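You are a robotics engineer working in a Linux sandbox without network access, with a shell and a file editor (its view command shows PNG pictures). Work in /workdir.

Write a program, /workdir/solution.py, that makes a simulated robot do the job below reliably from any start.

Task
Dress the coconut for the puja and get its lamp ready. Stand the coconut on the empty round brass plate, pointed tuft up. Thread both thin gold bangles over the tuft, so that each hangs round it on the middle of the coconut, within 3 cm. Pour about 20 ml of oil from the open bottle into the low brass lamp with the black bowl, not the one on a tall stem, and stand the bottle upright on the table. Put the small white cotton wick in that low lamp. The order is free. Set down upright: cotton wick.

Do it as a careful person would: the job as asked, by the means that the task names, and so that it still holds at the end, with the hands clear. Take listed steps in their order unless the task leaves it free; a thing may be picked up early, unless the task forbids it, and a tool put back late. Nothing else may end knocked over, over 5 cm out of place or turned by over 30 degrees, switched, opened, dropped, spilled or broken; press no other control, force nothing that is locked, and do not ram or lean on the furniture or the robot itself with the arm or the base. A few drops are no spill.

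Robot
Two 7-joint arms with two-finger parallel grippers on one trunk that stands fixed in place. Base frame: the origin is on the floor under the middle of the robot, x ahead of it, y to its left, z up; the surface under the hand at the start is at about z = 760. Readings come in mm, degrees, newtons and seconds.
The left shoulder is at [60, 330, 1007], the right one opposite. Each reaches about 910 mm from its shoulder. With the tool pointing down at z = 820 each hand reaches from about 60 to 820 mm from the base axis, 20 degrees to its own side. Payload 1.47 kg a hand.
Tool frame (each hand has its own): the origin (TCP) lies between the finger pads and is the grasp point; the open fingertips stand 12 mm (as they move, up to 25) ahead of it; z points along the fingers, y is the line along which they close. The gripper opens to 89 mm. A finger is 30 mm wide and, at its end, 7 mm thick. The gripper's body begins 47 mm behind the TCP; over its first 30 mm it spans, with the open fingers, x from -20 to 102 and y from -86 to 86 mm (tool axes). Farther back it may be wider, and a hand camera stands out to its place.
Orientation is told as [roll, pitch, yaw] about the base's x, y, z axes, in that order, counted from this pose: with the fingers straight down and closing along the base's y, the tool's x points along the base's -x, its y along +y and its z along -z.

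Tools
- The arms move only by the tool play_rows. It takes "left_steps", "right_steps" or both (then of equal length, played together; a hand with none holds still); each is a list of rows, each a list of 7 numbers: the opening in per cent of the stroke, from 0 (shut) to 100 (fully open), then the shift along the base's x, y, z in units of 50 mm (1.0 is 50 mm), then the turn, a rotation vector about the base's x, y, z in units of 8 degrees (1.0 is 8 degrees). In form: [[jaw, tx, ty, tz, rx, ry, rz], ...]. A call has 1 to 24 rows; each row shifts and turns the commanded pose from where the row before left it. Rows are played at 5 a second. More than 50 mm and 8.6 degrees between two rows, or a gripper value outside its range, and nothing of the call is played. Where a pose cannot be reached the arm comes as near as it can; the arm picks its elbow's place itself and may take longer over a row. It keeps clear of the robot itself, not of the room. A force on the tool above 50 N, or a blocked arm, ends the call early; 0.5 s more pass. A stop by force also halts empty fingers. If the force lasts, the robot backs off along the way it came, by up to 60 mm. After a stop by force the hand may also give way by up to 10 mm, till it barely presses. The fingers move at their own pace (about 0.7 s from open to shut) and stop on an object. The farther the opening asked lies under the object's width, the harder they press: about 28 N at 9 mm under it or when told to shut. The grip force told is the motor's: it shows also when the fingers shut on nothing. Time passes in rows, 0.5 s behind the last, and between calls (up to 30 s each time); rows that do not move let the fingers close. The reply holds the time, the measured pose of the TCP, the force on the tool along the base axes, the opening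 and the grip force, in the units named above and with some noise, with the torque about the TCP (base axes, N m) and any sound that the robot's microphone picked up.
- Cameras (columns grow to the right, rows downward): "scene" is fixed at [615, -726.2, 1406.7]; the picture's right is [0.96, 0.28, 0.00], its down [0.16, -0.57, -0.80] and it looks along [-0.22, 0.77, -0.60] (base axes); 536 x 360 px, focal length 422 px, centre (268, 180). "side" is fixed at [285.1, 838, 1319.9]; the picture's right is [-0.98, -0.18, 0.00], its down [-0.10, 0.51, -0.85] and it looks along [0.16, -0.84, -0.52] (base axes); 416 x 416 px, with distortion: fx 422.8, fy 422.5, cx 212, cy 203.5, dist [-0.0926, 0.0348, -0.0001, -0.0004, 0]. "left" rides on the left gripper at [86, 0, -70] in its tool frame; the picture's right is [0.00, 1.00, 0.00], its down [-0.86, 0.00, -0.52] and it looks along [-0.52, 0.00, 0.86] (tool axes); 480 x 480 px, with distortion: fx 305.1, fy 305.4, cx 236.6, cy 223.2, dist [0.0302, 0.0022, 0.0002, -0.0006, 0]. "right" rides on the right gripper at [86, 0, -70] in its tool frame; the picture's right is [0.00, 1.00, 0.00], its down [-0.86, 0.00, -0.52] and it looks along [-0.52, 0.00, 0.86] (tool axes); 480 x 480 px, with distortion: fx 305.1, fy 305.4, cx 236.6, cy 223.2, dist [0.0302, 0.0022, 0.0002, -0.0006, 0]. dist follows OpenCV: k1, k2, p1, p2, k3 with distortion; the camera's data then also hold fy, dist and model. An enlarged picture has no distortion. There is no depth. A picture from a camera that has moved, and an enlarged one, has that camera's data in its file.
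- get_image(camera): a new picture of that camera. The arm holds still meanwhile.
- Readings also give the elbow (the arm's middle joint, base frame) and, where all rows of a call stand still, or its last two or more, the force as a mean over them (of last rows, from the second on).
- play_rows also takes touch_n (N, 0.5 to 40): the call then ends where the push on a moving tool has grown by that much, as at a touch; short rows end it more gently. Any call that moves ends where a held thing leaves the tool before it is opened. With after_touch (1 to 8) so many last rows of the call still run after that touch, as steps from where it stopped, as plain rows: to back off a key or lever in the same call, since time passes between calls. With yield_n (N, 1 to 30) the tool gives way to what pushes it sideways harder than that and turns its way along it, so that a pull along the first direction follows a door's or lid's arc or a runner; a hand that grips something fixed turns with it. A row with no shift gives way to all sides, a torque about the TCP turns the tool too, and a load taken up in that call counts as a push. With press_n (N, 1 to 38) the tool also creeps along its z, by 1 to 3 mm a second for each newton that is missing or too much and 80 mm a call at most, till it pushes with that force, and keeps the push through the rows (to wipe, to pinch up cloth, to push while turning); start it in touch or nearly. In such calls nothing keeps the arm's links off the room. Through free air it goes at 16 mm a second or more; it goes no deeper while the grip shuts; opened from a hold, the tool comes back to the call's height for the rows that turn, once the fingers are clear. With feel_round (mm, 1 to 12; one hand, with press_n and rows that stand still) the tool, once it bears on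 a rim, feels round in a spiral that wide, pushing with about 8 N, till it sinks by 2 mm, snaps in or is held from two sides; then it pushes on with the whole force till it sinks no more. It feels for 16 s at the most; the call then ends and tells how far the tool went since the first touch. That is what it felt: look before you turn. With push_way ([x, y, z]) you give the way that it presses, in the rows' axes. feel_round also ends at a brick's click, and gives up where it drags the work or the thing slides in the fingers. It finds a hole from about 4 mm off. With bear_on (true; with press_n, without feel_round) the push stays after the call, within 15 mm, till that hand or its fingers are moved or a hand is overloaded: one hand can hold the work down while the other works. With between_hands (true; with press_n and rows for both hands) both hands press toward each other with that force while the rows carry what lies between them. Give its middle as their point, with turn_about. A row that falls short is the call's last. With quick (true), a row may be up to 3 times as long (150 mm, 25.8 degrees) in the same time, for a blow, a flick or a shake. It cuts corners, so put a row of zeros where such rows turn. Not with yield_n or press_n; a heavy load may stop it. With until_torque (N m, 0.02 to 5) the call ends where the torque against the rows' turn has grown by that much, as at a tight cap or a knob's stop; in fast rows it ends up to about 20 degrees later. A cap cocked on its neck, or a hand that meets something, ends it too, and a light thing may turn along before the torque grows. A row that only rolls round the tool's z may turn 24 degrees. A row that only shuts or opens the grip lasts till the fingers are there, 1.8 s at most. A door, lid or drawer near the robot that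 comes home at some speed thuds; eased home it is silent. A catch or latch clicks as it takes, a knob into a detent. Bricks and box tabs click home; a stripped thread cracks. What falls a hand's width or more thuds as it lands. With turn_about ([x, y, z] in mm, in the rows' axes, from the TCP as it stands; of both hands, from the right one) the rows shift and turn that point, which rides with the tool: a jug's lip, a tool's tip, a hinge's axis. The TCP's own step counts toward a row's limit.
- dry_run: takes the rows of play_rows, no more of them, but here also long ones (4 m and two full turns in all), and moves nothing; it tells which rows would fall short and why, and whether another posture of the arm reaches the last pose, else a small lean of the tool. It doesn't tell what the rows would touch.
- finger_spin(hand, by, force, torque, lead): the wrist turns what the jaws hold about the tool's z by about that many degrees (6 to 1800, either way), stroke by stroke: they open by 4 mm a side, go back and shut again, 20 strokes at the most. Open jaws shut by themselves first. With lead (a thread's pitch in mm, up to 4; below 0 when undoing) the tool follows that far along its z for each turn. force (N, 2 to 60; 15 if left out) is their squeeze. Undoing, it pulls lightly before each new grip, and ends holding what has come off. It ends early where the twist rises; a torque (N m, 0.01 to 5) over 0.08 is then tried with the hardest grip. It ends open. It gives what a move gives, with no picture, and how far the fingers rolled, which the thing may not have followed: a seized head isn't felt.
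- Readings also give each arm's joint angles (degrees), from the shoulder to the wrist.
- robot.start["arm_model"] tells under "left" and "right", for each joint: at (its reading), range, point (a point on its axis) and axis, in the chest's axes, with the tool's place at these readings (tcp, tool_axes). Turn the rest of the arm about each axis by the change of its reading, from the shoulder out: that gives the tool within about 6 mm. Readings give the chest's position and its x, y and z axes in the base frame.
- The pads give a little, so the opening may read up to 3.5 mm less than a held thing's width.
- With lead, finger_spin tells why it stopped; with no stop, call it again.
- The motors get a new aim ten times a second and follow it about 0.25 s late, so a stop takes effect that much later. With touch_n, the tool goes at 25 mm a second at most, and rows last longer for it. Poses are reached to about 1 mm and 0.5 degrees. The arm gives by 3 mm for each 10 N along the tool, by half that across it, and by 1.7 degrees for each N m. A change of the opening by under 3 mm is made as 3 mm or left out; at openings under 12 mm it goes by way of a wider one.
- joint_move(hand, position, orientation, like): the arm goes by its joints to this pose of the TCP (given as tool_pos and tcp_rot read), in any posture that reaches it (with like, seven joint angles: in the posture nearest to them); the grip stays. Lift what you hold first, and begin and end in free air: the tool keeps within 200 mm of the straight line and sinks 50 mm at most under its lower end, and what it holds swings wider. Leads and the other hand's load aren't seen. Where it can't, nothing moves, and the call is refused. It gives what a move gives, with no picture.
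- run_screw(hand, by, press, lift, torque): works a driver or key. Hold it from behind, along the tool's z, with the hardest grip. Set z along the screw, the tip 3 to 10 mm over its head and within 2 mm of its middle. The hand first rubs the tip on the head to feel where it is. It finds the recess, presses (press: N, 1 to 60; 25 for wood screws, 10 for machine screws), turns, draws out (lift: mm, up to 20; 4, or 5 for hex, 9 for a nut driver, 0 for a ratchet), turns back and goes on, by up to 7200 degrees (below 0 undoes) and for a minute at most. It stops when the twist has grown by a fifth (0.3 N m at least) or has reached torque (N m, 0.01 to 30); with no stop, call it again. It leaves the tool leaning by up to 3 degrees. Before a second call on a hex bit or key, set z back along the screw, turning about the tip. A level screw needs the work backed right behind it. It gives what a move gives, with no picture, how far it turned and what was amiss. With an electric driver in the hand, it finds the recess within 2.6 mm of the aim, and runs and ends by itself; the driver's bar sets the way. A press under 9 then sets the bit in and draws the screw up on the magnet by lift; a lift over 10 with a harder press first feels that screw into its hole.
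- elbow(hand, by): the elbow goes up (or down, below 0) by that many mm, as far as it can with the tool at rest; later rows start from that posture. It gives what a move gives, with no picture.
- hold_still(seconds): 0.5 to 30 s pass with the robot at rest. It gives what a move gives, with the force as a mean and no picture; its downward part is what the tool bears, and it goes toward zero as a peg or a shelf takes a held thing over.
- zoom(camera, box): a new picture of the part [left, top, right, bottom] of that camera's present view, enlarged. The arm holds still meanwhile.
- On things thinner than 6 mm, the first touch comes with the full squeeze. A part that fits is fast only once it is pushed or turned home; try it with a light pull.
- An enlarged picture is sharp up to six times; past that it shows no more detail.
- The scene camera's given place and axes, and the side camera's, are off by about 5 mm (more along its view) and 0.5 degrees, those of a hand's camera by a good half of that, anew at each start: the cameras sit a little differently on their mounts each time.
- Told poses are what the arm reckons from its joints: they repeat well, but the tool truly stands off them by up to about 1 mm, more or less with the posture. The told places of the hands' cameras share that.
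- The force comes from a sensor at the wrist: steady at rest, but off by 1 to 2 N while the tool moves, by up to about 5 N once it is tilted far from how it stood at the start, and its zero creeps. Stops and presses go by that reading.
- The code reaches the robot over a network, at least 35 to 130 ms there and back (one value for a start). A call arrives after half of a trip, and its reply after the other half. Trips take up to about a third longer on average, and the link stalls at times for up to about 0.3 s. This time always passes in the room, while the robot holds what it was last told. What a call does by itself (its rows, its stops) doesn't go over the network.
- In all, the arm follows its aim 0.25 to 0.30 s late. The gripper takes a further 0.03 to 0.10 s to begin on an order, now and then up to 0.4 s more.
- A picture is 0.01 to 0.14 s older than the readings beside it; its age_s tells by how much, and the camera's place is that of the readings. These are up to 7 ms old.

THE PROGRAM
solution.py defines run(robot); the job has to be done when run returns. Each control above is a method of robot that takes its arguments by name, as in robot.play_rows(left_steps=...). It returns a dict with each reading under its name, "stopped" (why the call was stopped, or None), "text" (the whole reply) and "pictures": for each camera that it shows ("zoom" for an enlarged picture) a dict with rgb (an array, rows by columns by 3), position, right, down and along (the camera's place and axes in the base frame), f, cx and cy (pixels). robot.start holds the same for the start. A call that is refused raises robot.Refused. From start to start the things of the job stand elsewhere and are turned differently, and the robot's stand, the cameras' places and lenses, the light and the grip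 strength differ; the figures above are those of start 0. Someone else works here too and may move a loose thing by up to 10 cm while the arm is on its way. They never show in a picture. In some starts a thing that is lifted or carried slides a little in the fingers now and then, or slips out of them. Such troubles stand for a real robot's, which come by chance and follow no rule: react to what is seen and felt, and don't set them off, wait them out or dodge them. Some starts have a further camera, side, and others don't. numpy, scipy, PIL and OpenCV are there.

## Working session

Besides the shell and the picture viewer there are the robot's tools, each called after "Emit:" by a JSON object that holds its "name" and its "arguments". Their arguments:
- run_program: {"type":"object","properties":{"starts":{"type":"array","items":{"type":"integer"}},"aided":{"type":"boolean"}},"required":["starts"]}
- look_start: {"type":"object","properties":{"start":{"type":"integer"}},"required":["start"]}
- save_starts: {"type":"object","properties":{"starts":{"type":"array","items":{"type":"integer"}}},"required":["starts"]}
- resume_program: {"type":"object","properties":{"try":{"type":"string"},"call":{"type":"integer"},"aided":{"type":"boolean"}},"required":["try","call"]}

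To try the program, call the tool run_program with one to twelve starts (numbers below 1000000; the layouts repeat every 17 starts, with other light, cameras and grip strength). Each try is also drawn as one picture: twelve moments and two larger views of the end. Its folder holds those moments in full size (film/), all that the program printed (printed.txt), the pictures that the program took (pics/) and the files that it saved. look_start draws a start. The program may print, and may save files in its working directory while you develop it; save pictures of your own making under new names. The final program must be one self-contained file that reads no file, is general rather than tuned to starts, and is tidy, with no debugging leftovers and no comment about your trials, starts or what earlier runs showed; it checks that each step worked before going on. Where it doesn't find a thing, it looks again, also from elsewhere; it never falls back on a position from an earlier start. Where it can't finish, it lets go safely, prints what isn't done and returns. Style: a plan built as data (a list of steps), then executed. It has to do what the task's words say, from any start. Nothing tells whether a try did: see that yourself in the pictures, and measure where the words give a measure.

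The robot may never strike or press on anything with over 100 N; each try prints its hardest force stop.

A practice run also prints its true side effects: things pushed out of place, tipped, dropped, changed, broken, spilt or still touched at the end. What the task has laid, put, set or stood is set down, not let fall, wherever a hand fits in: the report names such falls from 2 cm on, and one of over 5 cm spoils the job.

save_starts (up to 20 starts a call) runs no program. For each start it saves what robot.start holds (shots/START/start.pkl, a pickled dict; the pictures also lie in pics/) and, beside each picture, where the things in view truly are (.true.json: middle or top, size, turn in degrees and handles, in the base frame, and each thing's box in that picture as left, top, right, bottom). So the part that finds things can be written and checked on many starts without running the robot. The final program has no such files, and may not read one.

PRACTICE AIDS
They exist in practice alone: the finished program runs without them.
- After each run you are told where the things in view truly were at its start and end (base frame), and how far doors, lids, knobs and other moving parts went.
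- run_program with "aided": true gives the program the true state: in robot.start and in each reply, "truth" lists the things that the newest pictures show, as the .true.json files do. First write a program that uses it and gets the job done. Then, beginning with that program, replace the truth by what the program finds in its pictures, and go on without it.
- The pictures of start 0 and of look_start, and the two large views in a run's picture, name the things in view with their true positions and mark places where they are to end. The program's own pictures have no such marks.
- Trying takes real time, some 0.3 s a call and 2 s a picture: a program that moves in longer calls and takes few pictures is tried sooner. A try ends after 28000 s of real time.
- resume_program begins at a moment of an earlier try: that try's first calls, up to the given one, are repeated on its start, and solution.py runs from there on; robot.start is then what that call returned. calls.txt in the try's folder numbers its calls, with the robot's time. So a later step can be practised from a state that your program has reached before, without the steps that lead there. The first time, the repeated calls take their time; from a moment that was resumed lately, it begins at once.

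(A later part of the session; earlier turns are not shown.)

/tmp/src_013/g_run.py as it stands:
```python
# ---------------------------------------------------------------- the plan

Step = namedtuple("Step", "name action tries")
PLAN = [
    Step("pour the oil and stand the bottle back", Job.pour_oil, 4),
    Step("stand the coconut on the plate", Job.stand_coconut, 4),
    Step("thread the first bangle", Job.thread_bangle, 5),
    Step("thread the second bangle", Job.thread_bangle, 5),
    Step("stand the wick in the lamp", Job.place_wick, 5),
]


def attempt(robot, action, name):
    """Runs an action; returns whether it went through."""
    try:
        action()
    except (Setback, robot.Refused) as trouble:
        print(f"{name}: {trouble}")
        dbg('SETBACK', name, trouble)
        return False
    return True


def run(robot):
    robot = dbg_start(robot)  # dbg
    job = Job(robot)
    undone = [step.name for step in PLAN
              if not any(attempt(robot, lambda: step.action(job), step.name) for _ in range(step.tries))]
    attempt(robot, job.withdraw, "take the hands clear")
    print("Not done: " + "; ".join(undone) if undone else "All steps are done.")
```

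```bash
cd /workdir && cat src/d_scene.py src/e_gauge.py
```

```text
# ---------------------------------------------------------------- the table and the room on it

# Each thing as stacked cylinders (radius, height), to keep the hands clear of it.
SHAPES = {
    "plate": [(90, 18)],
    "lamp": [(47, 43), (9, 52)],
    "bottle": [(26, 110), (16, 149)],
    "coconut": [(54, 80), (44, 104), (27, 128), (13, 161)],
    "bangle": [(35, 6)],
    "wick": [(9, 29)],
}
BANGLES = 2
WORK_AREA = (np.array([540.0, 0.0, TABLE]), (250, 650))   # its middle and half its size
CELL = 5.0


def hand_balls(opening):
    """Balls (x, y, z, radius) in the tool frame that fill the hand."""
    tip, pad = fingertips(opening), opening / 2
    link = np.interp(opening, [30, STROKE], [56, 76]), np.interp(opening, [30, STROKE], [-47, -70])
    paired = [(11, pad + 4, tip - 4, 5), (-11, pad + 4, tip - 4, 5), (0, pad + 4, tip - 25, 14),
              (0, pad + 7, tip - 45, 15), (0, *link, 12), (3, 28, -75, 28), (0, 22, -120, 36)]
    single = [(3, 0, -75, 28), (-42, 0, -101, 25), (93, 0, -83, 21), (60, 0, -108, 12),
              (0, 0, -170, 50), (0, 0, -245, 60)]
    return np.array(paired + [(x, -y, z, radius) for x, y, z, radius in paired] + single, float)


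def bulky(mask):
    """What is left of a map of cells without its pinholes and its small patches."""
    for change, size in ((cv2.MORPH_CLOSE, 3), (cv2.MORPH_OPEN, 15)):
        mask = cv2.morphologyEx(mask.astype(np.uint8), change, cv2.getStructuringElement(cv2.MORPH_ELLIPSE, (size, size)))
    return mask > 0


def distances(mask):
    """How far each cell is from the nearest one outside the mask."""
    return CELL * cv2.distanceTransform(mask.astype(np.uint8), cv2.DIST_L2, 5)


def overlap(kind, place, other_kind, other_place):
    """Whether two things could not both stand at these places."""
    room = SHAPES[kind][0][0] + SHAPES[other_kind][0][0] - 25
    return apart(place, other_place) < room and {kind, other_kind} != {"coconut", "plate"}


class Scene:
    """Where the things stand, where the table is bare and where the other things are: low dishes, the tall red box."""

    def __init__(self):
        self.things = {kind: [] for kind in MARKS}
        self.cells = level_grid(*WORK_AREA, CELL)
        self.bare = self.clutter = None

    def __getitem__(self, kind):
        return self.things[kind][0]

    def survey(self, views):
        """Map the table from views of all of it; returns the kinds of things that they show."""
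        def anywhere(*names):
            return np.max([view.sample(view.colours[name], self.cells) for view in views for name in names], 0) > 0.5

        x, y = self.cells[:, 0, 0], self.cells[0, :, 1]
        wood = anywhere("wood")
        edge = x[np.argmax(wood[:, np.abs(y) < 500].mean(1) > 0.4)]
        shown = []
        for kind, mark in MARKS.items():
            sightings = [seen for view in views for seen in view.find(mark, *WORK_AREA, step=1.5)]
            dbg(kind, [(round(s.score, 2), s.at[:2].round().tolist()) for s in sightings])
            places = []
            for seen in sorted(sightings, key=lambda seen: -seen.score):
                if (seen.at[0] > edge and len(places) < (BANGLES if kind == "bangle" else 1)
                        and not any(overlap(kind, seen.at, *other) for other in shown)):
                    places.append(seen.at)
                    shown.append((kind, seen.at))
            if places or kind in ("bangle", "wick"):
                self.things[kind] = places
        other = ~anywhere("flat", "brass", "husk") & (self.cells[..., 0] > edge)
        for plate in self.things["plate"]:
            other &= np.linalg.norm(self.cells - plate, axis=-1) > 90
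        tall = other & (anywhere("red") | ~anywhere("flat", "solid"))
        self.clutter = [(height, distances(~bulky(mask))) for height, mask in ((35, other), (115, tall))]
        self.bare = distances(np.pad(wood, 1))[1:-1, 1:-1]
        dbg('edge', edge)
        return {kind for kind, _ in shown}

    def note(self, kind, place):
        """Correct the place of the thing of this kind that was known to be nearest."""
        others = sorted(self.things[kind], key=lambda known: apart(known, place))[1:]
        self.things[kind] = [place] + others

    def crowding(self, poses, opening, but=(), load=()):
        """By how many mm a hand at these poses, with the balls of its load, comes too near to things."""
        balls = np.vstack([hand_balls(opening), np.reshape(load, (-1, 4))])
        centres = np.concatenate([pose.at + balls[:, :3] @ pose.axes.T for pose in poses])
        radii = np.tile(balls[:, 3], len(poses))
        cell = np.round((centres - self.cells[0, 0])[:, :2] / CELL).astype(int)
        row, column = np.clip(cell, 0, np.subtract(self.bare.shape, 1)).T
        blocks = [(free[row, column], TABLE + height) for height, free in self.clutter]
        blocks += [(np.linalg.norm(centres[:, :2] - place[:2], axis=1) - radius, place[2] + height)
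                   for kind, places in self.things.items() if kind not in but
                   for place in places for radius, height in SHAPES[kind]]
        gap = 15.0
        for aside, top in blocks:
            over = centres[:, 2] - top
            outside = np.hypot(np.maximum(aside, 0), np.maximum(over, 0))
            gap = min(gap, np.min(outside + np.minimum(np.maximum(aside, over), 0) - radii))
        return 15.0 - gap


def strain(hand, pose):
    """By how many mm a pose takes the wrist out of the range where the arm works well."""
    reach = np.linalg.norm(pose.at - 247 * pose.axes[:, 2] - hand.shoulder)
    return max(0.0, 350 - reach, reach - 640)


# ---------------------------------------------------------------- measuring the oil

# The inside of the lamp's bowl: radius, height over the table, and the ml that fill it so far.
BOWL = np.array([(6, 22, 0.2), (20, 22, 1.5), (26, 22.2, 3), (28, 23, 4.5), (29.5, 25, 10),
                 (32, 29, 22), (33.25, 31, 28.5), (34.5, 34.5, 41), (35, 36.5, 49)])
MENISCUS_ML = 4.0   # oil at rest creeps up the wall and reads so much too high
LAMP_RIM = Mark(43, "brass", (36.5, 39), "brass", [(39, 41.5)], -0.2)


class Gauge:
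    """A hand camera that reads the oil in the lamp off its edge on the far wall of the bowl."""

    def __init__(self, body, hand, lamp):
        self.body, self.hand, self.lamp = body, hand, lamp
        self.lamp = self.find_rim(self.look(), 14, 0.25)
        arc = np.r_[0, np.cumsum(np.hypot(*np.diff(BOWL[:, :2], axis=0).T))]
        radius, height, self.ml = (np.interp(np.arange(0, arc[-1], 0.2), arc, column) for column in BOWL.T)
        spokes = np.array([way(hand.pose.heading + turn) for turn in range(-70, 71, 2)])
        self.wall = self.lamp + radius[:, None, None] * spokes + height[:, None, None] * UP

    @staticmethod
    def stand(hand, lamp):
        """Where the hand watches from: its own side, flat enough to see under the bottle's neck."""
        heading = -90 * hand.side
        return Pose.placing(CAMERA, lamp - 322 * way(heading) + 300 * UP, heading, 56)

    def look(self):
        return self.body.look_closely(self.hand, self.lamp + 30 * UP, 60)

    def find_rim(self, view, reach, step):
        found = view.find(LAMP_RIM, self.lamp, reach, step)
        dbg('rim', found[:1])
        ensure(found and apart(found[0].at, self.lamp) < reach - 1, "the lamp is not where it was")
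        return found[0].at

    def read(self):
        """The ml of oil in the lamp."""
        view = self.look()
        self.find_rim(view, 7, 1.0)
        light = cv2.blur(view.sample(view.green, self.wall), (3, 3))
        rise = np.median(light[6:] - light[:-6], axis=1)
        dbg('rise', round(float(rise.max()), 3), round(self.ml[rise.argmax() + 3], 1))
        return float(self.ml[rise.argmax() + 3]) if rise.max() > 0.035 else 0.0
```

```bash
cd /workdir && cat src/f_job.py src/g_run.py
```

```text
# ---------------------------------------------------------------- the job

# Places to see the table from, as (x, y to the hand's own side, z, tilt); the hands rest at the first.
LOOKOUTS = [(400, 280, 1250, 37), (520, 480, 1180, 28), (520, 150, 1180, 28), (400, 330, 1110, 28)]

BOTTLE_TILT, BOTTLE_GRIP, BOTTLE_TOP, BOTTLE_MOUTH = 65, 72, 148, 12.6
BOTTLE_BRINK = 82                             # tipped so far, it does not pour yet
CRADLE_TILT, CRADLE_HEIGHT, CRADLE_OVER = 52, 45, 160
CRADLE_CORNER = np.array([15.0, 0.0, 12.0])   # between the upper corners of the open fingertips
CRADLE_WIDE, CRADLE_NEAR, CRADLE_FORCE = 56, 33, 10
CENTRED = 18                                  # so near the plate's middle the coconut is well placed
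PLATE_FLOOR, LAMP_FLOOR = 4, 22
WICK_GRIP = 37                                # the tool's height over the foot of the wick it holds
BANGLE_SEAT = 114                             # how high on the coconut a bangle comes to rest

HELD_BOTTLE = MARKS["bottle"]._replace(off=[(5, 11.5), (16.5, 21)])
HUNG_BANGLE = Mark(BANGLE_SEAT + 2, "brass", (31.5, 34.5), "brass", [(18, 25)], 0.55)
OILED_WICK = Mark(5, "grey", (0, 7), "grey", [(10.5, 14)], 0.35)


class Job:
    def __init__(self, robot):
        self.body = Body(robot)
        self.scene = Scene()
        self.chance = np.random.default_rng(0)
        self.setbacks = 0      # of the step in hand
        self.oiled = False

    def ranked(self, options, cost):
        """The options, cheapest first; after a setback, others that are nearly as good get their turn."""
        return sorted(options, key=lambda option: cost(option) + 2 * self.setbacks * self.chance.random())

    # ------------------------------------------------ looking

    def withdraw(self, lookout=LOOKOUTS[0]):
        x, y, z, tilt = lookout
        self.body.travel({hand: Pose.placing(CAMERA, np.array([x, hand.side * y, z]), 0, tilt)
                          for hand in self.body.hands})
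        for hand in self.body.hands:
            if hand.opening < STROKE:
                self.body.grip(hand, STROKE)

    def survey(self, *needed):
        """Look over the table, from further places until the needed things are seen."""
        views = []
        for lookout in LOOKOUTS:
            self.withdraw(lookout)
            views += [self.body.look(hand) for hand in self.body.hands]
            missing = set(needed) - self.scene.survey(views)
            if not missing:
                break
        if len(views) > 2:
            self.withdraw()
        ensure(not missing, f"could not find the {' and the '.join(sorted(missing))}")

    def confirm(self, view, kind, slack, mark=None):
        """The exact place of a thing that should still be where it was last seen."""
        known = self.scene[kind]
        found = view.find(mark or MARKS[kind], known, slack + 4, sizes=NEAR_SIZES)
        dbg('confirm', kind, known.round(1), found[:1])
        ensure(found and apart(found[0].at, known) < slack, f"the {kind} is not where it was")
        self.scene.note(kind, found[0].at)
        return found[0].at

    def from_above(self, hand, spot):
        """An enlarged view from straight over a place on the table."""
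        self.body.travel({hand: Pose.placing(CAMERA, above(spot, TABLE + 345), hand.facing(spot), 22)})
        return self.body.look_closely(hand, spot + 40 * UP, 145)

    def inspect(self, hand, kind):
        return self.confirm(self.from_above(hand, self.scene[kind]), kind, 40)

    def roomiest(self, hand, at, opening, but):
        """The pose, fingers down, that leaves a hand the most room at a point."""
        def cost(pose):
            return (self.scene.crowding([pose, pose.shifted(50 * UP)], opening, but)
                    + abs(pose.heading - hand.facing(at)) / 60)
        best = self.ranked([Pose(at, hand.facing(at) + turn, 0) for turn in range(-150, 151, 10)], cost)[0]
        dbg('roomiest', hand.name, best, round(cost(best), 1))
        return best

    def close_in(self, hand, kind, pose):
        """Come down over a small thing with the fingers open, looking at it on the way."""
        self.body.travel({hand: pose.at_height(HIGH)})
        place = self.confirm(self.body.look_closely(hand, self.scene[kind], 75), kind, 15)
        self.body.move({hand: pose._replace(at=above(place, TABLE + 75))}, speed=25)
        return self.confirm(self.body.look_closely(hand, place, 60), kind, 8)

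    # ------------------------------------------------ the oil

    def pour_oil(self, ml):
        self.survey("bottle", "lamp")
        body, hand = self.body, self.body.nearest(self.scene["lamp"])
        if not self.oiled:
            watcher = body.other(hand)
            lamp, bottle = self.inspect(hand, "lamp"), self.inspect(hand, "bottle")
            grasp, heading = self.plan_pour(hand, bottle, lamp)
            body.travel({hand: self.before(grasp).at_height(HIGH), watcher: Gauge.stand(watcher, lamp)})
            try:
                held_lip = self.take_bottle(hand, grasp)
                self.empty_into_lamp(hand, Gauge(body, watcher, lamp), grasp, heading, held_lip, ml)
            finally:
                self.stand_bottle(hand, grasp)
        self.inspect(hand, "bottle")

    @staticmethod
    def before(grasp, share=1.0):
        return grasp.shifted(share * (40 * UP - 85 * way(grasp.heading)))

    @staticmethod
    def lip_in_hand(grasp, foot):
        """The pouring edge of an upright bottle that stands at `foot`, in the tool frame."""
        return grasp.axes.T @ (foot + BOTTLE_TOP * UP + BOTTLE_MOUTH * way(grasp.heading) - grasp.at)

    @staticmethod
    def tipped(lip, lamp, heading, angle):
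        """The pose that tips the bottle by an angle, its lip as low over the lamp as its body allows."""
        back = np.interp(angle, [0, 30, 60], [60, 30, 8])
        height = np.interp(angle, [0, 30, 60, 75, 90, 105], [208, 165, 112, 85, 68, 64])
        return Pose.placing(lip, lamp - back * way(heading) + height * UP, heading, BOTTLE_TILT - angle)

    def plan_pour(self, hand, bottle, lamp):
        """The grasp and the heading to pour along; both come from the side, where the wrist turns freely."""
        turns = [-hand.side * turn for turn in range(45, 121, 15)]
        grasps = [Pose(bottle + BOTTLE_GRIP * UP - 5 * way(heading), heading, BOTTLE_TILT)
                  for heading in hand.facing(bottle) + np.array(turns)]
        lip = self.lip_in_hand(grasps[0], bottle)
        pours = [[self.tipped(lip, lamp, hand.facing(lamp) + turn, angle) for angle in (0, 30, 60, 80, 100)]
                 for turn in turns]

        def cost(poses, spot, but):
            return (3 * self.scene.crowding(poses, STROKE, but) + max(strain(hand, pose) for pose in poses)
                    + abs(abs(poses[0].heading - hand.facing(spot)) - 60) / 10)

        options = [(cost([grasp, self.before(grasp)], bottle, ["bottle"]), grasp) for grasp in grasps]
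        ways = [(cost(poses, lamp, ["bottle", "lamp"]), poses) for poses in pours]
        pairs = [(a + b, grasp, poses) for a, grasp in options for b, poses in ways]
        for total, grasp, poses in self.ranked(pairs, lambda pair: pair[0])[:12]:
            dbg('pour plan', round(total, 1), grasp, poses[0].heading)
            before = self.before(grasp)
            if self.body.reaches({hand: [before.at_height(HIGH), before, grasp, grasp.shifted(60 * UP), *poses]}):
                return grasp, poses[0].heading
        raise Setback("found no way to hold the bottle over the lamp")

    def take_bottle(self, hand, grasp):
        """Grip and lift the bottle; returns a function that looks where its lip now is in the tool frame."""
        body = self.body
        body.move({hand: self.before(grasp)}, speed=25)
        for share in (0.6, 0.0):
            self.confirm(body.look(hand), "bottle", 14)
            body.move({hand: self.before(grasp, share)}, speed=10, touch_n=5)
        self.confirm(body.look(hand), "bottle", 12)
        ensure(42 < body.grip(hand, 0) < 54, "the fingers did not close on the bottle")
        camera, foot = body.look(hand).camera, grasp.at + 5 * way(grasp.heading) - BOTTLE_GRIP * UP

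        def foot_by_collar():
            """Where the bottle would stand if the hand, with its camera, were back at the grasp."""
            view = body.look(hand)
            view.camera = camera
            found = [seen for slid in range(-10, 31, 2) for seen in view.find(HELD_BOTTLE, foot - slid * UP, 16)[:1]]
            ensure(found, "the bottle has shifted in the fingers")
            best = max(found, key=lambda seen: seen.score)
            dbg('in hand', round(best.score, 2), (best.at - foot).round(1))
            return best.at

        error = foot_by_collar() - foot
        body.move({hand: grasp.shifted(12 * UP)}, speed=6)
        return lambda: self.lip_in_hand(grasp, foot_by_collar() - error)

    def empty_into_lamp(self, hand, gauge, grasp, heading, held_lip, ml):
        body, lamp = self.body, self.scene["lamp"]
        lip = held_lip()
        angle = 0.0

        def tip(to, spin):
            nonlocal angle
            count = max(1, math.ceil(abs(to - angle) / spin))
            path = [self.tipped(lip, lamp, heading, angle + (to - angle) * share) for share in eased(count)]
            try:
                body.follow({hand: path})
            finally:
                angle = BOTTLE_TILT - hand.pose.tilt

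        body.move({hand: grasp.shifted(60 * UP)}, speed=15)
        body.move({hand: self.tipped(lip, lamp, heading, 0)}, speed=25, spin=6)
        try:
            tip(50, 3.5)
            lip = held_lip()
            brink = BOTTLE_BRINK
            for _ in range(4):
                poured = max(gauge.read() - MENISCUS_ML, 0.0)
                dbg('poured', poured, brink)
                if poured > ml - 3:
                    self.oiled = True
                    return
                tip(brink, 2)
                flow, clock = 0.0, body.readings["t"]
                while poured + 0.9 * flow < ml and angle < 104:
                    tip(angle + (np.clip(0.2 * (1.4 - flow), -0.3, 0.25) if poured else 0.5), 2)
                    level = max(poured, gauge.read())
                    flow = 0.35 * flow + 0.65 * (level - poured) / (body.readings["t"] - clock)
                    poured, clock = level, body.readings["t"]
                    dbg('pour', clock, round(angle, 2), round(poured, 1), round(flow, 2))
                brink = angle - 2
                tip(angle - 12, 6)
                body.forces(2.0)
            raise Setback("the bottle gives too little oil")
        finally:
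            tip(0, 3.5)

    def stand_bottle(self, hand, grasp):
        """Put the bottle, if it is held, back where it stood, down to a touch, and back away."""
        body = self.body
        if hand.opening < STROKE:
            if hand.pose.at[2] > grasp.at[2] + 40:
                with suppress(Setback):
                    body.move({hand: grasp.shifted(60 * UP)}, speed=25, spin=6)
                    body.move({hand: grasp.shifted(40 * UP)}, speed=12)
            with suppress(Setback):
                body.feel_down(hand, hand.pose.at[2] - grasp.at[2] + 6, speed=2)
            body.grip(hand, STROKE)
        body.move({hand: self.before(hand.pose)}, speed=15)

    # ------------------------------------------------ the coconut

    def cradle(self, foot, axis, radius):
        """Both open hands round a coconut at `foot`, their fingertips at a radius from its axis."""
        poses = {}
        for hand in self.body.hands:
            heading = axis - 90 - 90 * hand.side
            corner = foot + CRADLE_HEIGHT * UP - radius * way(heading)
            poses[hand] = Pose.placing(CRADLE_CORNER, corner, heading, CRADLE_TILT)
        return poses

    def plan_cradle(self, start, end):
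        """The line along which the hands hold the coconut between them."""
        def stands(axis):
            return [self.cradle(start + CRADLE_OVER * UP, axis, CRADLE_WIDE), self.cradle(start, axis, CRADLE_WIDE),
                    self.cradle(start, axis, 24), self.cradle(end, axis, 24), self.cradle(end, axis, CRADLE_WIDE),
                    self.cradle(end + CRADLE_OVER * UP, axis, CRADLE_WIDE)]

        def paths(axis):
            return {hand: [stand[hand] for stand in stands(axis)] for hand in self.body.hands}

        def cost(axis):
            return abs(axis - 90) / 10 + sum(
                2 * self.scene.crowding(path, STROKE, ["coconut", "plate"]) + max(strain(hand, pose) for pose in path) / 3
                for hand, path in paths(axis).items())

        dbg('cradle', [(axis, round(cost(axis), 1)) for axis in range(50, 131, 10)])
        axes = self.ranked(range(50, 131, 5), cost)
        return next((axis for axis in axes[:6] if self.body.reaches(paths(axis))), axes[0])

    def upright_coconut(self, view):
        """Where the coconut stands: seen from above, its fibres must run out from its axis like spokes."""
        coconut = self.confirm(view, "coconut", 35)
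        radius = np.arange(17, 27, 0.5)
        spokes = np.array([way(turn) for turn in range(360)])
        height = np.interp(radius, [12, 30], [140, 114])
        husk = view.sample(view.green, coconut + radius[:, None, None] * spokes + height[:, None, None] * UP)
        across, along = (np.median(np.abs(np.diff(husk, axis=axis))) for axis in (1, 0))
        dbg('spokes', across / along)
        ensure(across > 1.3 * along, "the coconut is not upright")
        return coconut

    def coconut_and_plate(self):
        self.survey("coconut", "plate")
        hand = self.body.nearest(self.scene["coconut"])
        plate = self.inspect(hand, "plate")
        return self.upright_coconut(self.from_above(hand, self.scene["coconut"])), plate

    def stand_coconut(self):
        body = self.body
        coconut, plate = self.coconut_and_plate()
        if apart(coconut, plate) < CENTRED:
            return
        axis = self.plan_cradle(coconut, plate + PLATE_FLOOR * UP)
        body.travel(self.cradle(coconut + CRADLE_OVER * UP, axis, CRADLE_WIDE))
        body.move(self.cradle(coconut + 115 * UP, axis, CRADLE_WIDE), speed=20)
        coconut = np.mean([self.confirm(body.look(hand), "coconut", 20) for hand in body.hands], axis=0)
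        foot = coconut + (PLATE_FLOOR * UP if apart(coconut, plate) < 60 else 0)
        body.move(self.cradle(foot, axis, CRADLE_WIDE), speed=10, touch_n=5)
        try:
            self.carry_coconut(foot, axis)
        finally:
            # Sliding down a little frees the fingers, between which the coconut may be wedged.
            for back, rise, speed in ((6, 0, 3), (4, -6, 2), (28, 6, 6)):
                body.move({hand: hand.pose.shifted(rise * UP - back * way(hand.pose.heading)) for hand in body.hands},
                          speed=speed)
            body.move({hand: hand.pose.at_height(HIGH) for hand in body.hands}, speed=25)
        ensure(apart(*self.coconut_and_plate()) < CENTRED, "the coconut is not on the middle of the plate")

    def carry_coconut(self, foot, axis):
        """Take the coconut between the open hands, carry it low to the plate and let the plate take its weight."""
        body, radius = self.body, CRADLE_NEAR
        empty = body.forces(0.5)

        def bearing_on_hands():
            """The squeeze between the hands and the weight that they carry."""
            pushes = {hand: hand.read("wrist_force") - empty[hand] for hand in body.hands}
            dbg('cradle', radius, [(hand.read('tool_pos'), p.round(1)) for hand, p in pushes.items()])
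            return (sum(hand.side * push @ way(axis) for hand, push in pushes.items()) / 2,
                    -sum(push[2] for push in pushes.values()))

        body.move(self.cradle(foot, axis, radius), speed=6)
        while bearing_on_hands()[0] < CRADLE_FORCE:
            radius -= 1.5
            ensure(radius > 12, "the hands did not close on the coconut")
            body.move(self.cradle(foot, axis, radius), speed=2)
        lift, resting = 36, foot
        try:
            body.move(self.cradle(foot + lift * UP, axis, radius), speed=7)
            ensure(bearing_on_hands()[1] > 3, "the coconut did not lift")
            for _ in range(3):
                plate = self.scene["plate"]
                body.move(self.cradle(plate + lift * UP, axis, radius), speed=18)
                ensure(bearing_on_hands()[1] > 3, "the coconut slipped from the hands")
                if self.plate_under_hands():
                    resting = self.scene["plate"] + PLATE_FLOOR * UP
                    break
            ensure(resting is not foot, "lost sight of the plate")
        finally:
            height = 16
            body.move(self.cradle(above(resting, foot[2] + lift), axis, radius), speed=18)
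            body.move(self.cradle(resting + height * UP, axis, radius), speed=6)
            while bearing_on_hands()[1] > 0.8 and height > -12:
                height -= 2
                body.move(self.cradle(resting + height * UP, axis, radius), speed=2)

    def plate_under_hands(self):
        """Whether the plate, mostly hidden by the coconut, is still in its place; if not, notes where it is."""
        known = self.scene["plate"]
        found = [seen for hand in self.body.hands
                 for seen in self.body.look(hand).find(MARKS["plate"]._replace(least=0.1), known, 115, 1.0)[:1]]
        dbg('plate under', known, found)
        if not found:
            return False
        seen = max(found, key=lambda seen: seen.score)
        if apart(seen.at, known) < 12:
            return True
        self.scene.note("plate", seen.at)
        return False

    # ------------------------------------------------ the bangles

    def thread_bangle(self, count):
        """Hang one more bangle round the tuft, which makes `count` of them."""
        self.survey("coconut", "bangle")
        body, hand = self.body, self.body.nearest(self.scene["bangle"])
        coconut = self.upright_coconut(self.from_above(hand, self.scene["coconut"]))
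        pose = self.roomiest(hand, above(self.scene["bangle"], TABLE + fingertips(STROKE)), STROKE, ["bangle"])
        bangle = self.close_in(hand, "bangle", pose)
        body.move({hand: pose._replace(at=above(bangle, pose.at[2] + 16))}, speed=15)
        ensure(body.feel_down(hand, 24) and hand.pose.at[2] < pose.at[2] + 2.5, "the fingers did not reach the table")
        dbg('table', hand.pose.at)
        # The fingertips advance as they close; the hand gives way so that they just brush the table.
        for rise, opening in ((2.5, 78), (2.5, 0)):
            body.move({hand: hand.pose.shifted(rise * UP)})
            width = body.grip(hand, opening)
        pick = hand.pose
        try:
            ensure(62 < width < 72, "the fingers did not close on the bangle")
            body.move({hand: pick.shifted(15 * UP)}, speed=6)
            ring = fingertips(width) * UP
            over = min((Pose.placing(ring, above(coconut, HIGH - 15), hand.facing(coconut), tilt) for tilt in (0, 8, 16)),
                       key=lambda pose: strain(hand, pose) + 2 * pose.tilt)
            body.travel({hand: over}, speed=35)
            self.confirm(body.look(hand), "coconut", 22, MARKS["coconut"]._replace(least=0.2))
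            ensure(hand.read("width") > 62, "the bangle slipped from the fingers")
            seat = TABLE + PLATE_FLOOR + BANGLE_SEAT + fingertips(width)
            body.move({hand: hand.pose.at_height(seat + 22)}, speed=10, touch_n=4)
            touched = body.feel_down(hand, 36, force=2)
            dbg('seat', hand.pose.at, seat)
            ensure(touched, "the bangle did not meet the coconut")
        except Setback:
            if hand.read("width") > 62:
                body.travel({hand: pick.shifted(25 * UP)})
                body.feel_down(hand, 28)
            raise
        finally:
            body.grip(hand, STROKE)
        hung = self.from_above(hand, coconut).find(HUNG_BANGLE, coconut, 10, sizes=NEAR_SIZES)
        dbg('hung', hung)
        ensure(hung, "the bangle is not round the tuft")
        self.survey("coconut")
        ensure(len(self.scene.things["bangle"]) <= BANGLES - count, "the bangle has fallen back on the table")

    # ------------------------------------------------ the wick

    def handover_spot(self):
        """A bare place on the table that both hands reach, on the way from the wick to the lamp."""
        scene = self.scene

        def distance(place):
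            return np.linalg.norm(scene.cells[..., :2] - place[:2], axis=-1)

        cost = distance(scene["wick"]) + 0.5 * distance(scene["lamp"]) + 40 * np.maximum(55 - scene.bare, 0)
        for hand in self.body.hands:
            cost += 10 * np.maximum(distance(hand.shoulder) - 590, 0)
        for place in scene.things["coconut"] + scene.things["bottle"] + scene.things["lamp"]:
            cost += 10 * np.maximum(160 - distance(place), 0)
        return scene.cells[np.unravel_index(cost.argmin(), cost.shape)]

    def wick_in_lamp(self, hand):
        """Whether the wick is in the lamp; seen from above, it must show no stem beside its bulb."""
        self.body.travel({hand: Pose.placing(CAMERA, self.scene["lamp"] + 320 * UP, hand.facing(self.scene["lamp"]), 22)})
        floor = self.scene["lamp"] + LAMP_FLOOR * UP
        view = self.body.look_closely(hand, floor, 55)
        found = view.find(OILED_WICK, floor, 22)
        if found:
            grid = level_grid(found[0].at + 8 * UP, 20, 0.5)
            radius = np.linalg.norm(grid - grid[40, 40], axis=-1)
            cotton = binary_erosion(view.sample(view.colours["grey"], grid) > 0.5, iterations=3)
            stem = cotton[(radius > 11) & (radius < 18)].sum() * 0.25
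            dbg('wick', found[0], 'stem', stem)
            ensure(stem < 5, "the wick lies in the lamp")
        return bool(found)

    def carry_wick(self, hand, foot, onto=None):
        """Take the wick by its stem and stand it at `foot`, which is on the thing `onto` or on the table."""
        body = self.body
        body.grip(hand, 32)
        pick = self.roomiest(hand, self.scene["wick"] + WICK_GRIP * UP, 32, ["wick"])
        pick = pick._replace(at=self.close_in(hand, "wick", pick) + WICK_GRIP * UP)
        body.move({hand: pick}, speed=8, touch_n=4)
        width = body.grip(hand, 0)
        dbg('wick width', width)
        goal = self.roomiest(hand, foot + WICK_GRIP * UP, 20, ["wick", onto])
        try:
            ensure(1.0 < width < 7, "the fingers did not close on the wick")
            self.carry_low(hand, goal)
            if onto:
                place = self.confirm(body.look(hand), onto, 16, MARKS[onto]._replace(least=0.2))
                goal = goal._replace(at=above(place, goal.at[2]))
            ensure(hand.read("width") > 1.0, "the wick slipped from the fingers")
        except Setback:
            goal = pick
            if hand.read("width") > 1.0:
                self.carry_low(hand, goal)
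            raise
        finally:
            if hand.read("width") > 1.0:
                body.move({hand: goal.shifted(12 * UP)}, speed=12)
                touched = body.feel_down(hand, 16, speed=1, force=1.5)
                dbg('wick down', touched, hand.pose.at, goal.at)
            body.grip(hand, 20)
            body.move({hand: hand.pose.shifted(30 * UP)}, speed=8)

    def carry_low(self, hand, goal):
        """Bring the wick over a goal, no higher than the things on the way require."""
        bulb = (0, 0, WICK_GRIP - 8, 9)
        for z in np.arange(max(hand.pose.at[2], goal.at[2]) + 15, HIGH + 25, 10):
            path = [hand.pose.toward(goal, share).at_height(z) for share in np.linspace(0, 1, 30)]
            if self.scene.crowding(path, 5, ["wick"], bulb) < 2:
                break
        dbg('carry at', z)
        self.body.move({hand: path[0]}, speed=15)
        self.body.move({hand: path[-1]}, speed=30)

    def place_wick(self):
        self.survey("lamp")
        if not self.scene.things["wick"]:
            if self.wick_in_lamp(self.body.nearest(self.scene["lamp"])):
                return
            self.survey("wick", "lamp")
        hand = self.body.nearest(self.scene["lamp"])
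        if apart(hand.shoulder, self.scene["wick"]) > 650:
            self.carry_wick(self.body.other(hand), self.handover_spot())
            self.survey("wick", "lamp")
        lamp = self.inspect(hand, "lamp")
        self.carry_wick(hand, lamp + LAMP_FLOOR * UP, "lamp")
        ensure(self.wick_in_lamp(hand), "the wick is not in the lamp")


# ---------------------------------------------------------------- the plan

Step = namedtuple("Step", "name action arguments tries")
PLAN = [
    Step("pour the oil and stand the bottle back", Job.pour_oil, {"ml": 20.0}, 5),
    Step("stand the coconut on the plate", Job.stand_coconut, {}, 5),
    Step("thread the first bangle", Job.thread_bangle, {"count": 1}, 6),
    Step("thread the second bangle", Job.thread_bangle, {"count": 2}, 6),
    Step("stand the wick in the lamp", Job.place_wick, {}, 8),
    Step("take the hands clear", Job.withdraw, {}, 3),
]


def execute(robot, job, step):
    """Tries a step until it goes through; returns whether it did."""
    for job.setbacks in range(step.tries):
        try:
            step.action(job, **step.arguments)
            return True
        except (Setback, robot.Refused) as trouble:
            print(f"{step.name}: {trouble}")
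            dbg('SETBACK', step.name, trouble)
    return False


def run(robot):
    robot = dbg_start(robot)  # dbg
    job = Job(robot)
    undone = [step.name for step in PLAN if not execute(robot, job, step)]
    print("Not done: " + "; ".join(undone) if undone else "All steps are done.")
```

```bash
cd /workdir && cat src/dev.py build.py hooks/weigh.py v/w.py v/m.py v/rep.py; ls hooks v runs; python3 v/w.py 014
```

```text
_LOG = None
def dbg(*a):
    if _LOG:
        with np.printoptions(precision=1, suppress=True, legacy='1.25'):
            print(*a, file=_LOG, flush=True)
class _Proxy:
    def __init__(s, r): s.r = r; s.start = r.start; s.Refused = r.Refused; s.n = 0
    def __getattr__(s, name):
        def f(**k):
            s.n += 1
            r = getattr(s.r, name)(**k)
            if name == 'play_rows':
                o = [f"#{s.n} t{r['t']}", len(k.get('left_steps') or k.get('right_steps'))]
                for h in ('left', 'right'):
                    if h + '_steps' in k:
                        o += [h[0], r[h+'_tool_pos'], 'F', r[h+'_wrist_force'], 'w', r[h+'_width'], 'J', [round(j) for j in r[h+'_joint angles']]]
                if r['stopped']: o.append('STOP ' + r['stopped'][:110])
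                o += [l[:200] for l in r['text'].split('\n') if 'short' in l or 'sound' in l or 'heard' in l]
                dbg('   ', *o)
            elif name in ('get_image', 'zoom'): dbg('    ', f"#{s.n}", name, k['camera'])
            return r
        return f
def dbg_start(robot):
    global _LOG
    _LOG = open('log.txt', 'w')
    return _Proxy(robot)
import glob,sys,re
src=''.join(open(f).read() for f in sorted(glob.glob('/workdir/src/[a-z]_*.py')))
if sys.argv[1:]==['final']:
    src=''.join(l for l in src.splitlines(True) if not re.match(r'\s*dbg\(',l) and not l.rstrip().endswith('# dbg'))
else:
    src+='\n\n'+open('/workdir/src/dev.py').read()+''.join('\n'+open(f).read() for f in sys.argv[1:])
open('/workdir/solution.py','w').write(src); compile(src,'s','exec'); print(src.count('\n'),'lines')
def _weigh(job, hand, grasp, tag):
    body = job.body; out = []
    def tare():
        body.feel_down(hand, hand.pose.at[2] - grasp.at[2] + 6, speed=3); body.grip(hand, 66); body.move({hand: grasp})
        out.append(round(float(body.forces(5.0)[hand][2]),3)); body.grip(hand, 0); body.move({hand: grasp.shifted(14*UP)}, speed=8)
    for k in range(10):
        tare(); out.append(round(float(body.forces(5.0)[hand][2]),3))
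    tare()
    o = np.array(out); w = (o[:-1:2] + o[2::2])/2 - o[1::2]
    dbg('WEIGH', tag, round(w.mean(),4), round(w.std(),4), out)
_e = Job.empty_into_lamp
def _e2(self, hand, gauge, grasp, *a):
    _weigh(self, hand, grasp, 'before')
    _e(self, hand, gauge, grasp, *a)
    self.body.move({hand: grasp.shifted(60 * UP)}, speed=25, spin=6); self.body.move({hand: grasp.shifted(35 * UP)}, speed=12)
    _weigh(self, hand, grasp, 'after'); dbg('final gauge', gauge.read())
Job.empty_into_lamp = _e2
import re,numpy as np,glob,sys
D=[]
for f in sorted(glob.glob(f'runs/{sys.argv[1]}_*/log.txt')):
    W=[]
    for l in open(f):
        if l.startswith('WEIGH'):
            o=np.array(eval(l[l.index('['):])); w=(o[:-1:2]+o[2::2])/2-o[1::2]
            W.append(w); print(f[5:16],l.split()[1][:3],w.round(2), 'tare diffs',np.diff(o[::2]).std().round(2))
    def m(w):
        k=np.abs(w-np.median(w))<0.3; return w[k].mean() if k.any() else np.nan
    D.append(m(W[0])-m(W[1]))
D=np.array(D); print(D.round(3)); k=np.abs(D-np.nanmedian(D))<0.25; print(D[k].mean(),D[k].std()/np.sqrt(k.sum()), D[k].mean()/9.81/0.92*1000)
import sys; sys.path.insert(0,'/workdir'); sys.path.insert(0,'/workdir/v')
from rep import pairs
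from PIL import Image, ImageDraw
import glob
def mont(items,cols,size,out='/tmp/o.png'):
    rows=(len(items)+cols-1)//cols; M=Image.new('RGB',(cols*size,rows*size))
    for i,(f,t) in enumerate(items):
        im=(Image.open(f) if isinstance(f,str) else Image.fromarray(f)).convert('RGB').resize((size,size),Image.LANCZOS); ImageDraw.Draw(im).text((3,3),t,fill=(255,255,0)); M.paste(im,(i%cols*size,i//cols*size))
    M.save(out)
if __name__=='__main__':
    items=[]
    for run in sorted(glob.glob('runs/'+sys.argv[1])):
        for f,l in pairs(run,sys.argv[2]):
            if len(sys.argv)<6 or sys.argv[5] in l: items.append((f,run[-3:]+' '+f.split('/')[-1][:3]))
    mont(items[:30],int(sys.argv[3]),int(sys.argv[4])); print(len(items))
import glob,re,sys,numpy as np
from ana import load
def pairs(run,prefix):
    """(picture file, log line) for log lines that start with prefix"""
    files=sorted((f for f in glob.glob(run+'/pics/*.png') if '/000_' not in f),key=lambda f:int(f.split('/')[-1].split('_')[0])); k=-1
    for l in open(run+'/log.txt'):
        if re.match(r'\s+#\d+ (zoom|get_image)',l): k+=1
        if l.startswith(prefix) and k<len(files): yield files[k],l.strip()
hooks:
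weigh.py

runs:
002_start10
003_start0
004_start0
005_start0
006_start0
006_start3
007_start3
007_start5
007_start8
008_start1
008_start3
009_start1
009_start3
010_start1
010_start3
011_start0
011_start1
011_start12
011_start2
011_start5
011_start6
011_start8
011_start9
012_start0
012_start1
012_start8
013_start17
013_start18
013_start19
013_start20
013_start21
013_start22
013_start23
013_start24
013_start25
013_start26
013_start27
013_start28
014_start29
014_start30
014_start31
014_start32
014_start33
014_start34
014_start35
014_start36
014_start37
014_start38
014_start39
014_start45

v:
a.png
b.png
last.sh
m.py
mont.py
rep.py
w.py
014_start29 bef [ 1.21  1.13 -2.06  1.34  0.98  1.14  0.74  0.9   1.08  1.16] tare diffs 0.17
014_start29 aft [0.7  1.2  0.87 0.64 1.11 0.9  0.75 1.27 1.37 1.2 ] tare diffs 0.16
014_start30 bef [0.9  1.02 1.02 0.99 1.06 0.98 0.97 1.1  0.15 1.  ] tare diffs 0.08
014_start30 bef [1.07 1.15 1.19 1.09 1.   0.97 1.11 1.12 1.02 1.14] tare diffs 0.12
014_start30 aft [0.87 0.83 0.82 0.86 0.91 0.95 0.94 0.92 1.   0.8 ] tare diffs 0.09Traceback (most recent call last):
  File "/workdir/v/w.py", line 11, in <module>
    D.append(m(W[0])-m(W[1]))
               ~^^^
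IndexError: list index out of range
```

```bash
cd /workdir && grep -v '^ ' runs/014_start31/log.txt | cut -c1-260 | head -120
```

```text
plate [(0.68, [494.0, -12.0]), (0.78, [486.0, -8.0])]
coconut [(0.72, [538.0, 366.0])]
lamp [(0.79, [528.0, -242.0])]
bottle [(0.67, [510.0, -374.0])]
bangle [(0.74, [351.0, 168.0]), (0.68, [406.0, -270.0])]
wick [(0.98, [396.0, 288.0])]
edge 315.0
confirm lamp [ 528.  -241.5  760. ] [Sighting(score=0.8859513401985168, at=array([ 528.5, -243. ,  760. ]))]
confirm bottle [ 510.  -373.5  760. ] [Sighting(score=0.8359412550926208, at=array([ 509.5, -375.5,  760. ]))]
pour plan 0.0 Pose(at=array([ 506.6, -379.6,  832. ]), heading=54.22000335337275, tilt=65) 70.51993989102007
dry {}
confirm bottle [ 509.5 -375.5  760. ] [Sighting(score=0.9099955558776855, at=array([ 509. , -375.5,  760. ]))]
confirm bottle [ 509.  -375.5  760. ] [Sighting(score=0.8693401217460632, at=array([ 509., -376.,  760.]))]
confirm bottle [ 509. -376.  760.] [Sighting(score=0.9514607787132263, at=array([ 508.5, -376. ,  760. ]))]
in hand 0.93 [-0.5  1.  -2. ]
rim [Sighting(score=0.16290414333343506, at=array([ 526.5, -256. ,  760. ]))]
SETBACK pour the oil and stand the bottle back the lamp is not where it was
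plate [(0.69, [494.0, -12.0]), (0.8, [486.0, -8.0])]
coconut [(0.72, [537.0, 364.0])]
lamp [(0.77, [528.0, -243.0])]
bottle [(0.71, [510.0, -374.0])]
bangle [(0.79, [351.0, 168.0]), (0.62, [405.0, -270.0])]
wick [(0.98, [396.0, 288.0])]
edge 315.0
confirm lamp [ 528. -243.  760.] [Sighting(score=0.8812761306762695, at=array([ 528.5, -242.5,  760. ]))]
confirm bottle [ 510.  -373.5  760. ] [Sighting(score=0.8286706209182739, at=array([ 509.5, -374.5,  760. ]))]
pour plan 0.0 Pose(at=array([ 506.6, -378.6,  832. ]), heading=54.346204069980125, tilt=65) 70.57903830966237
dry {}
confirm bottle [ 509.5 -374.5  760. ] [Sighting(score=0.9138772487640381, at=array([ 508.5, -375. ,  760. ]))]
confirm bottle [ 508.5 -375.   760. ] [Sighting(score=0.8626489043235779, at=array([ 509. , -374.5,  760. ]))]
confirm bottle [ 509.  -374.5  760. ] [Sighting(score=0.9467276334762573, at=array([ 508.5, -375.5,  760. ]))]
in hand 0.92 [ 0.   0.5 -2. ]
rim [Sighting(score=0.16309845447540283, at=array([ 526. , -256.2,  760. ]))]
SETBACK pour the oil and stand the bottle back the lamp is not where it was
plate [(0.68, [494.0, -12.0]), (0.81, [486.0, -8.0])]
coconut [(0.7, [537.0, 366.0])]
lamp [(0.77, [528.0, -242.0])]
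bottle [(0.7, [510.0, -374.0])]
bangle [(0.76, [351.0, 168.0]), (0.66, [405.0, -270.0])]
wick [(0.98, [396.0, 288.0])]
edge 315.0
confirm lamp [ 528.  -241.5  760. ] [Sighting(score=0.888465404510498, at=array([ 529. , -242.5,  760. ]))]
confirm bottle [ 510.  -373.5  760. ] [Sighting(score=0.8446773290634155, at=array([ 509.5, -374. ,  760. ]))]
pour plan 0.0 Pose(at=array([ 506.6, -378.1,  832. ]), heading=54.40932515079897, tilt=65) 70.56801420900933
dry {}
confirm bottle [ 509.5 -374.   760. ] [Sighting(score=0.9117405414581299, at=array([ 508.5, -374.5,  760. ]))]
confirm bottle [ 508.5 -374.5  760. ] [Sighting(score=0.8695516586303711, at=array([ 508.5, -374.5,  760. ]))]
confirm bottle [ 508.5 -374.5  760. ] [Sighting(score=0.9449166059494019, at=array([ 508.5, -375. ,  760. ]))]
in hand 0.92 [-1.   1.5 -2. ]
rim [Sighting(score=0.16136866807937622, at=array([ 526.2, -255.5,  760. ]))]
SETBACK pour the oil and stand the bottle back the lamp is not where it was
plate [(0.69, [494.0, -12.0]), (0.8, [486.0, -8.0])]
coconut [(0.73, [538.0, 366.0])]
lamp [(0.77, [528.0, -242.0])]
bottle [(0.72, [510.0, -372.0])]
bangle [(0.78, [351.0, 168.0]), (0.66, [406.0, -270.0])]
wick [(0.99, [396.0, 288.0])]
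edge 315.0
confirm lamp [ 528.  -241.5  760. ] [Sighting(score=0.8847756385803223, at=array([ 528.5, -242.5,  760. ]))]
confirm bottle [ 510. -372.  760.] [Sighting(score=0.8465421199798584, at=array([ 509., -373.,  760.]))]
pour plan 0.0 Pose(at=array([ 506.1, -377.1,  832. ]), heading=54.52955983749724, tilt=65) 70.57903830966237
dry {}
confirm bottle [ 509. -373.  760.] [Sighting(score=0.9106622934341431, at=array([ 508.5, -373.5,  760. ]))]
confirm bottle [ 508.5 -373.5  760. ] [Sighting(score=0.8625313639640808, at=array([ 508.5, -373.5,  760. ]))]
confirm bottle [ 508.5 -373.5  760. ] [Sighting(score=0.9531975984573364, at=array([ 508.5, -373.5,  760. ]))]
in hand 0.93 [-1.   1.5 -2. ]
rim [Sighting(score=0.15524286031723022, at=array([ 526.2, -256.2,  760. ]))]
SETBACK pour the oil and stand the bottle back the lamp is not where it was
plate [(0.67, [494.0, -12.0]), (0.79, [486.0, -8.0])]
coconut [(0.7, [537.0, 366.0])]
lamp [(0.78, [528.0, -242.0])]
bottle [(0.75, [510.0, -370.0])]
bangle [(0.8, [351.0, 168.0]), (0.62, [405.0, -270.0])]
wick [(0.98, [396.0, 288.0])]
edge 315.0
confirm lamp [ 528.  -241.5  760. ] [Sighting(score=0.8864686489105225, at=array([ 528.5, -242.5,  760. ]))]
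confirm bottle [ 510.  -370.5  760. ] [Sighting(score=0.8433293700218201, at=array([ 508.5, -371.5,  760. ]))]
pour plan 1.5 Pose(at=array([ 505.6, -375.6,  832. ]), heading=54.7134372548732, tilt=65) 85.57903830966237
dry {}
confirm bottle [ 508.5 -371.5  760. ] [Sighting(score=0.9165006279945374, at=array([ 507.5, -372. ,  760. ]))]
confirm bottle [ 507.5 -372.   760. ] [Sighting(score=0.8565676808357239, at=array([ 508., -372.,  760.]))]
confirm bottle [ 508. -372.  760.] [Sighting(score=0.9398856163024902, at=array([ 508. , -372.5,  760. ]))]
in hand 0.92 [-0.5  0.5 -2. ]
rim [Sighting(score=0.1537436842918396, at=array([ 526. , -256.2,  760. ]))]
SETBACK pour the oil and stand the bottle back the lamp is not where it was
plate [(0.67, [494.0, -12.0]), (0.79, [486.0, -8.0])]
coconut [(0.71, [538.0, 366.0])]
lamp [(0.77, [528.0, -242.0])]
bottle [(0.72, [510.0, -370.0])]
bangle [(0.79, [351.0, 168.0]), (0.6, [406.0, -270.0])]
wick [(0.98, [396.0, 288.0])]
edge 315.0
confirm plate [486.   -7.5 760. ] [Sighting(score=0.8453062772750854, at=array([490. , -14.5, 760. ]))]
confirm coconut [538.5 366.  760. ] [Sighting(score=0.8152448534965515, at=array([533., 362., 760.]))]
spokes 2.4074657
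cradle [(50, 147.0), (60, 128.6), (70, 55.5), (80, 35.0), (90, 21.3), (100, 36.4), (110, 47.4), (120, 86.0), (130, 120.4)]
dry {}
confirm coconut [533. 362. 760.] []
SETBACK stand the coconut on the plate the coconut is not where it was
plate [(0.67, [494.0, -12.0]), (0.8, [486.0, -8.0])]
coconut [(0.38, [562.0, 459.0])]
lamp [(0.77, [528.0, -242.0])]
bottle [(0.7, [510.0, -370.0])]
bangle [(0.82, [351.0, 168.0]), (0.61, [406.0, -270.0])]
wick [(0.99, [396.0, 288.0])]
edge 315.0
confirm plate [486.   -7.5 760. ] [Sighting(score=0.8470317721366882, at=array([490., -15., 760.]))]
confirm coconut [562.5 459.  760. ] [Sighting(score=0.7426952123641968, at=array([550., 447., 760.]))]
spokes 2.2177298
cradle [(50, 163.3), (60, 147.5), (70, 130.2), (80, 86.4), (90, 77.8), (100, 73.0), (110, 83.6), (120, 109.5), (130, 129.8)]
dry {'right hand would fall short': 'row 1, 2, 3 (row 1: the arm is stretched; short by 16.0 mm and 2.0 degrees; another posture of the arm reaches the last pose)'}
dry {'right hand would fall short': 'row 1, 2, 3, 4 (row 1: the arm is stretched; short by 31.0 mm and 4.0 degrees; another posture of the arm reaches the last pose)'}
dry {'right hand would fall short': 'row 1, 2, 3, 4 (row 1: the arm is stretched; short by 47.0 mm and 6.0 degrees; another posture of the arm reaches the last pose)'}
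dry {'right hand would fall short': 'row 3 (row 3: the arm is stretched; short by 34.0 mm and 0.0 degrees; another posture of the arm reaches the last pose)'}
dry {'right hand would fall short': 'row 1, 2, 3, 4 (row 1: the arm is stretched; short by 64.0 mm and 9.0 degrees; another posture of the arm reaches the last pose)'}
dry {'right hand would fall short': 'row 3 (row 3: the arm is stretched; short by 12.0 mm and 0.0 degrees; another posture of the arm reaches the last pose)'}
SETBACK stand the coconut on the plate a pose is out of reach
plate [(0.67, [494.0, -12.0]), (0.79, [486.0, -8.0])]
coconut [(0.38, [550.0, 448.0])]
lamp [(0.78, [528.0, -242.0])]
```

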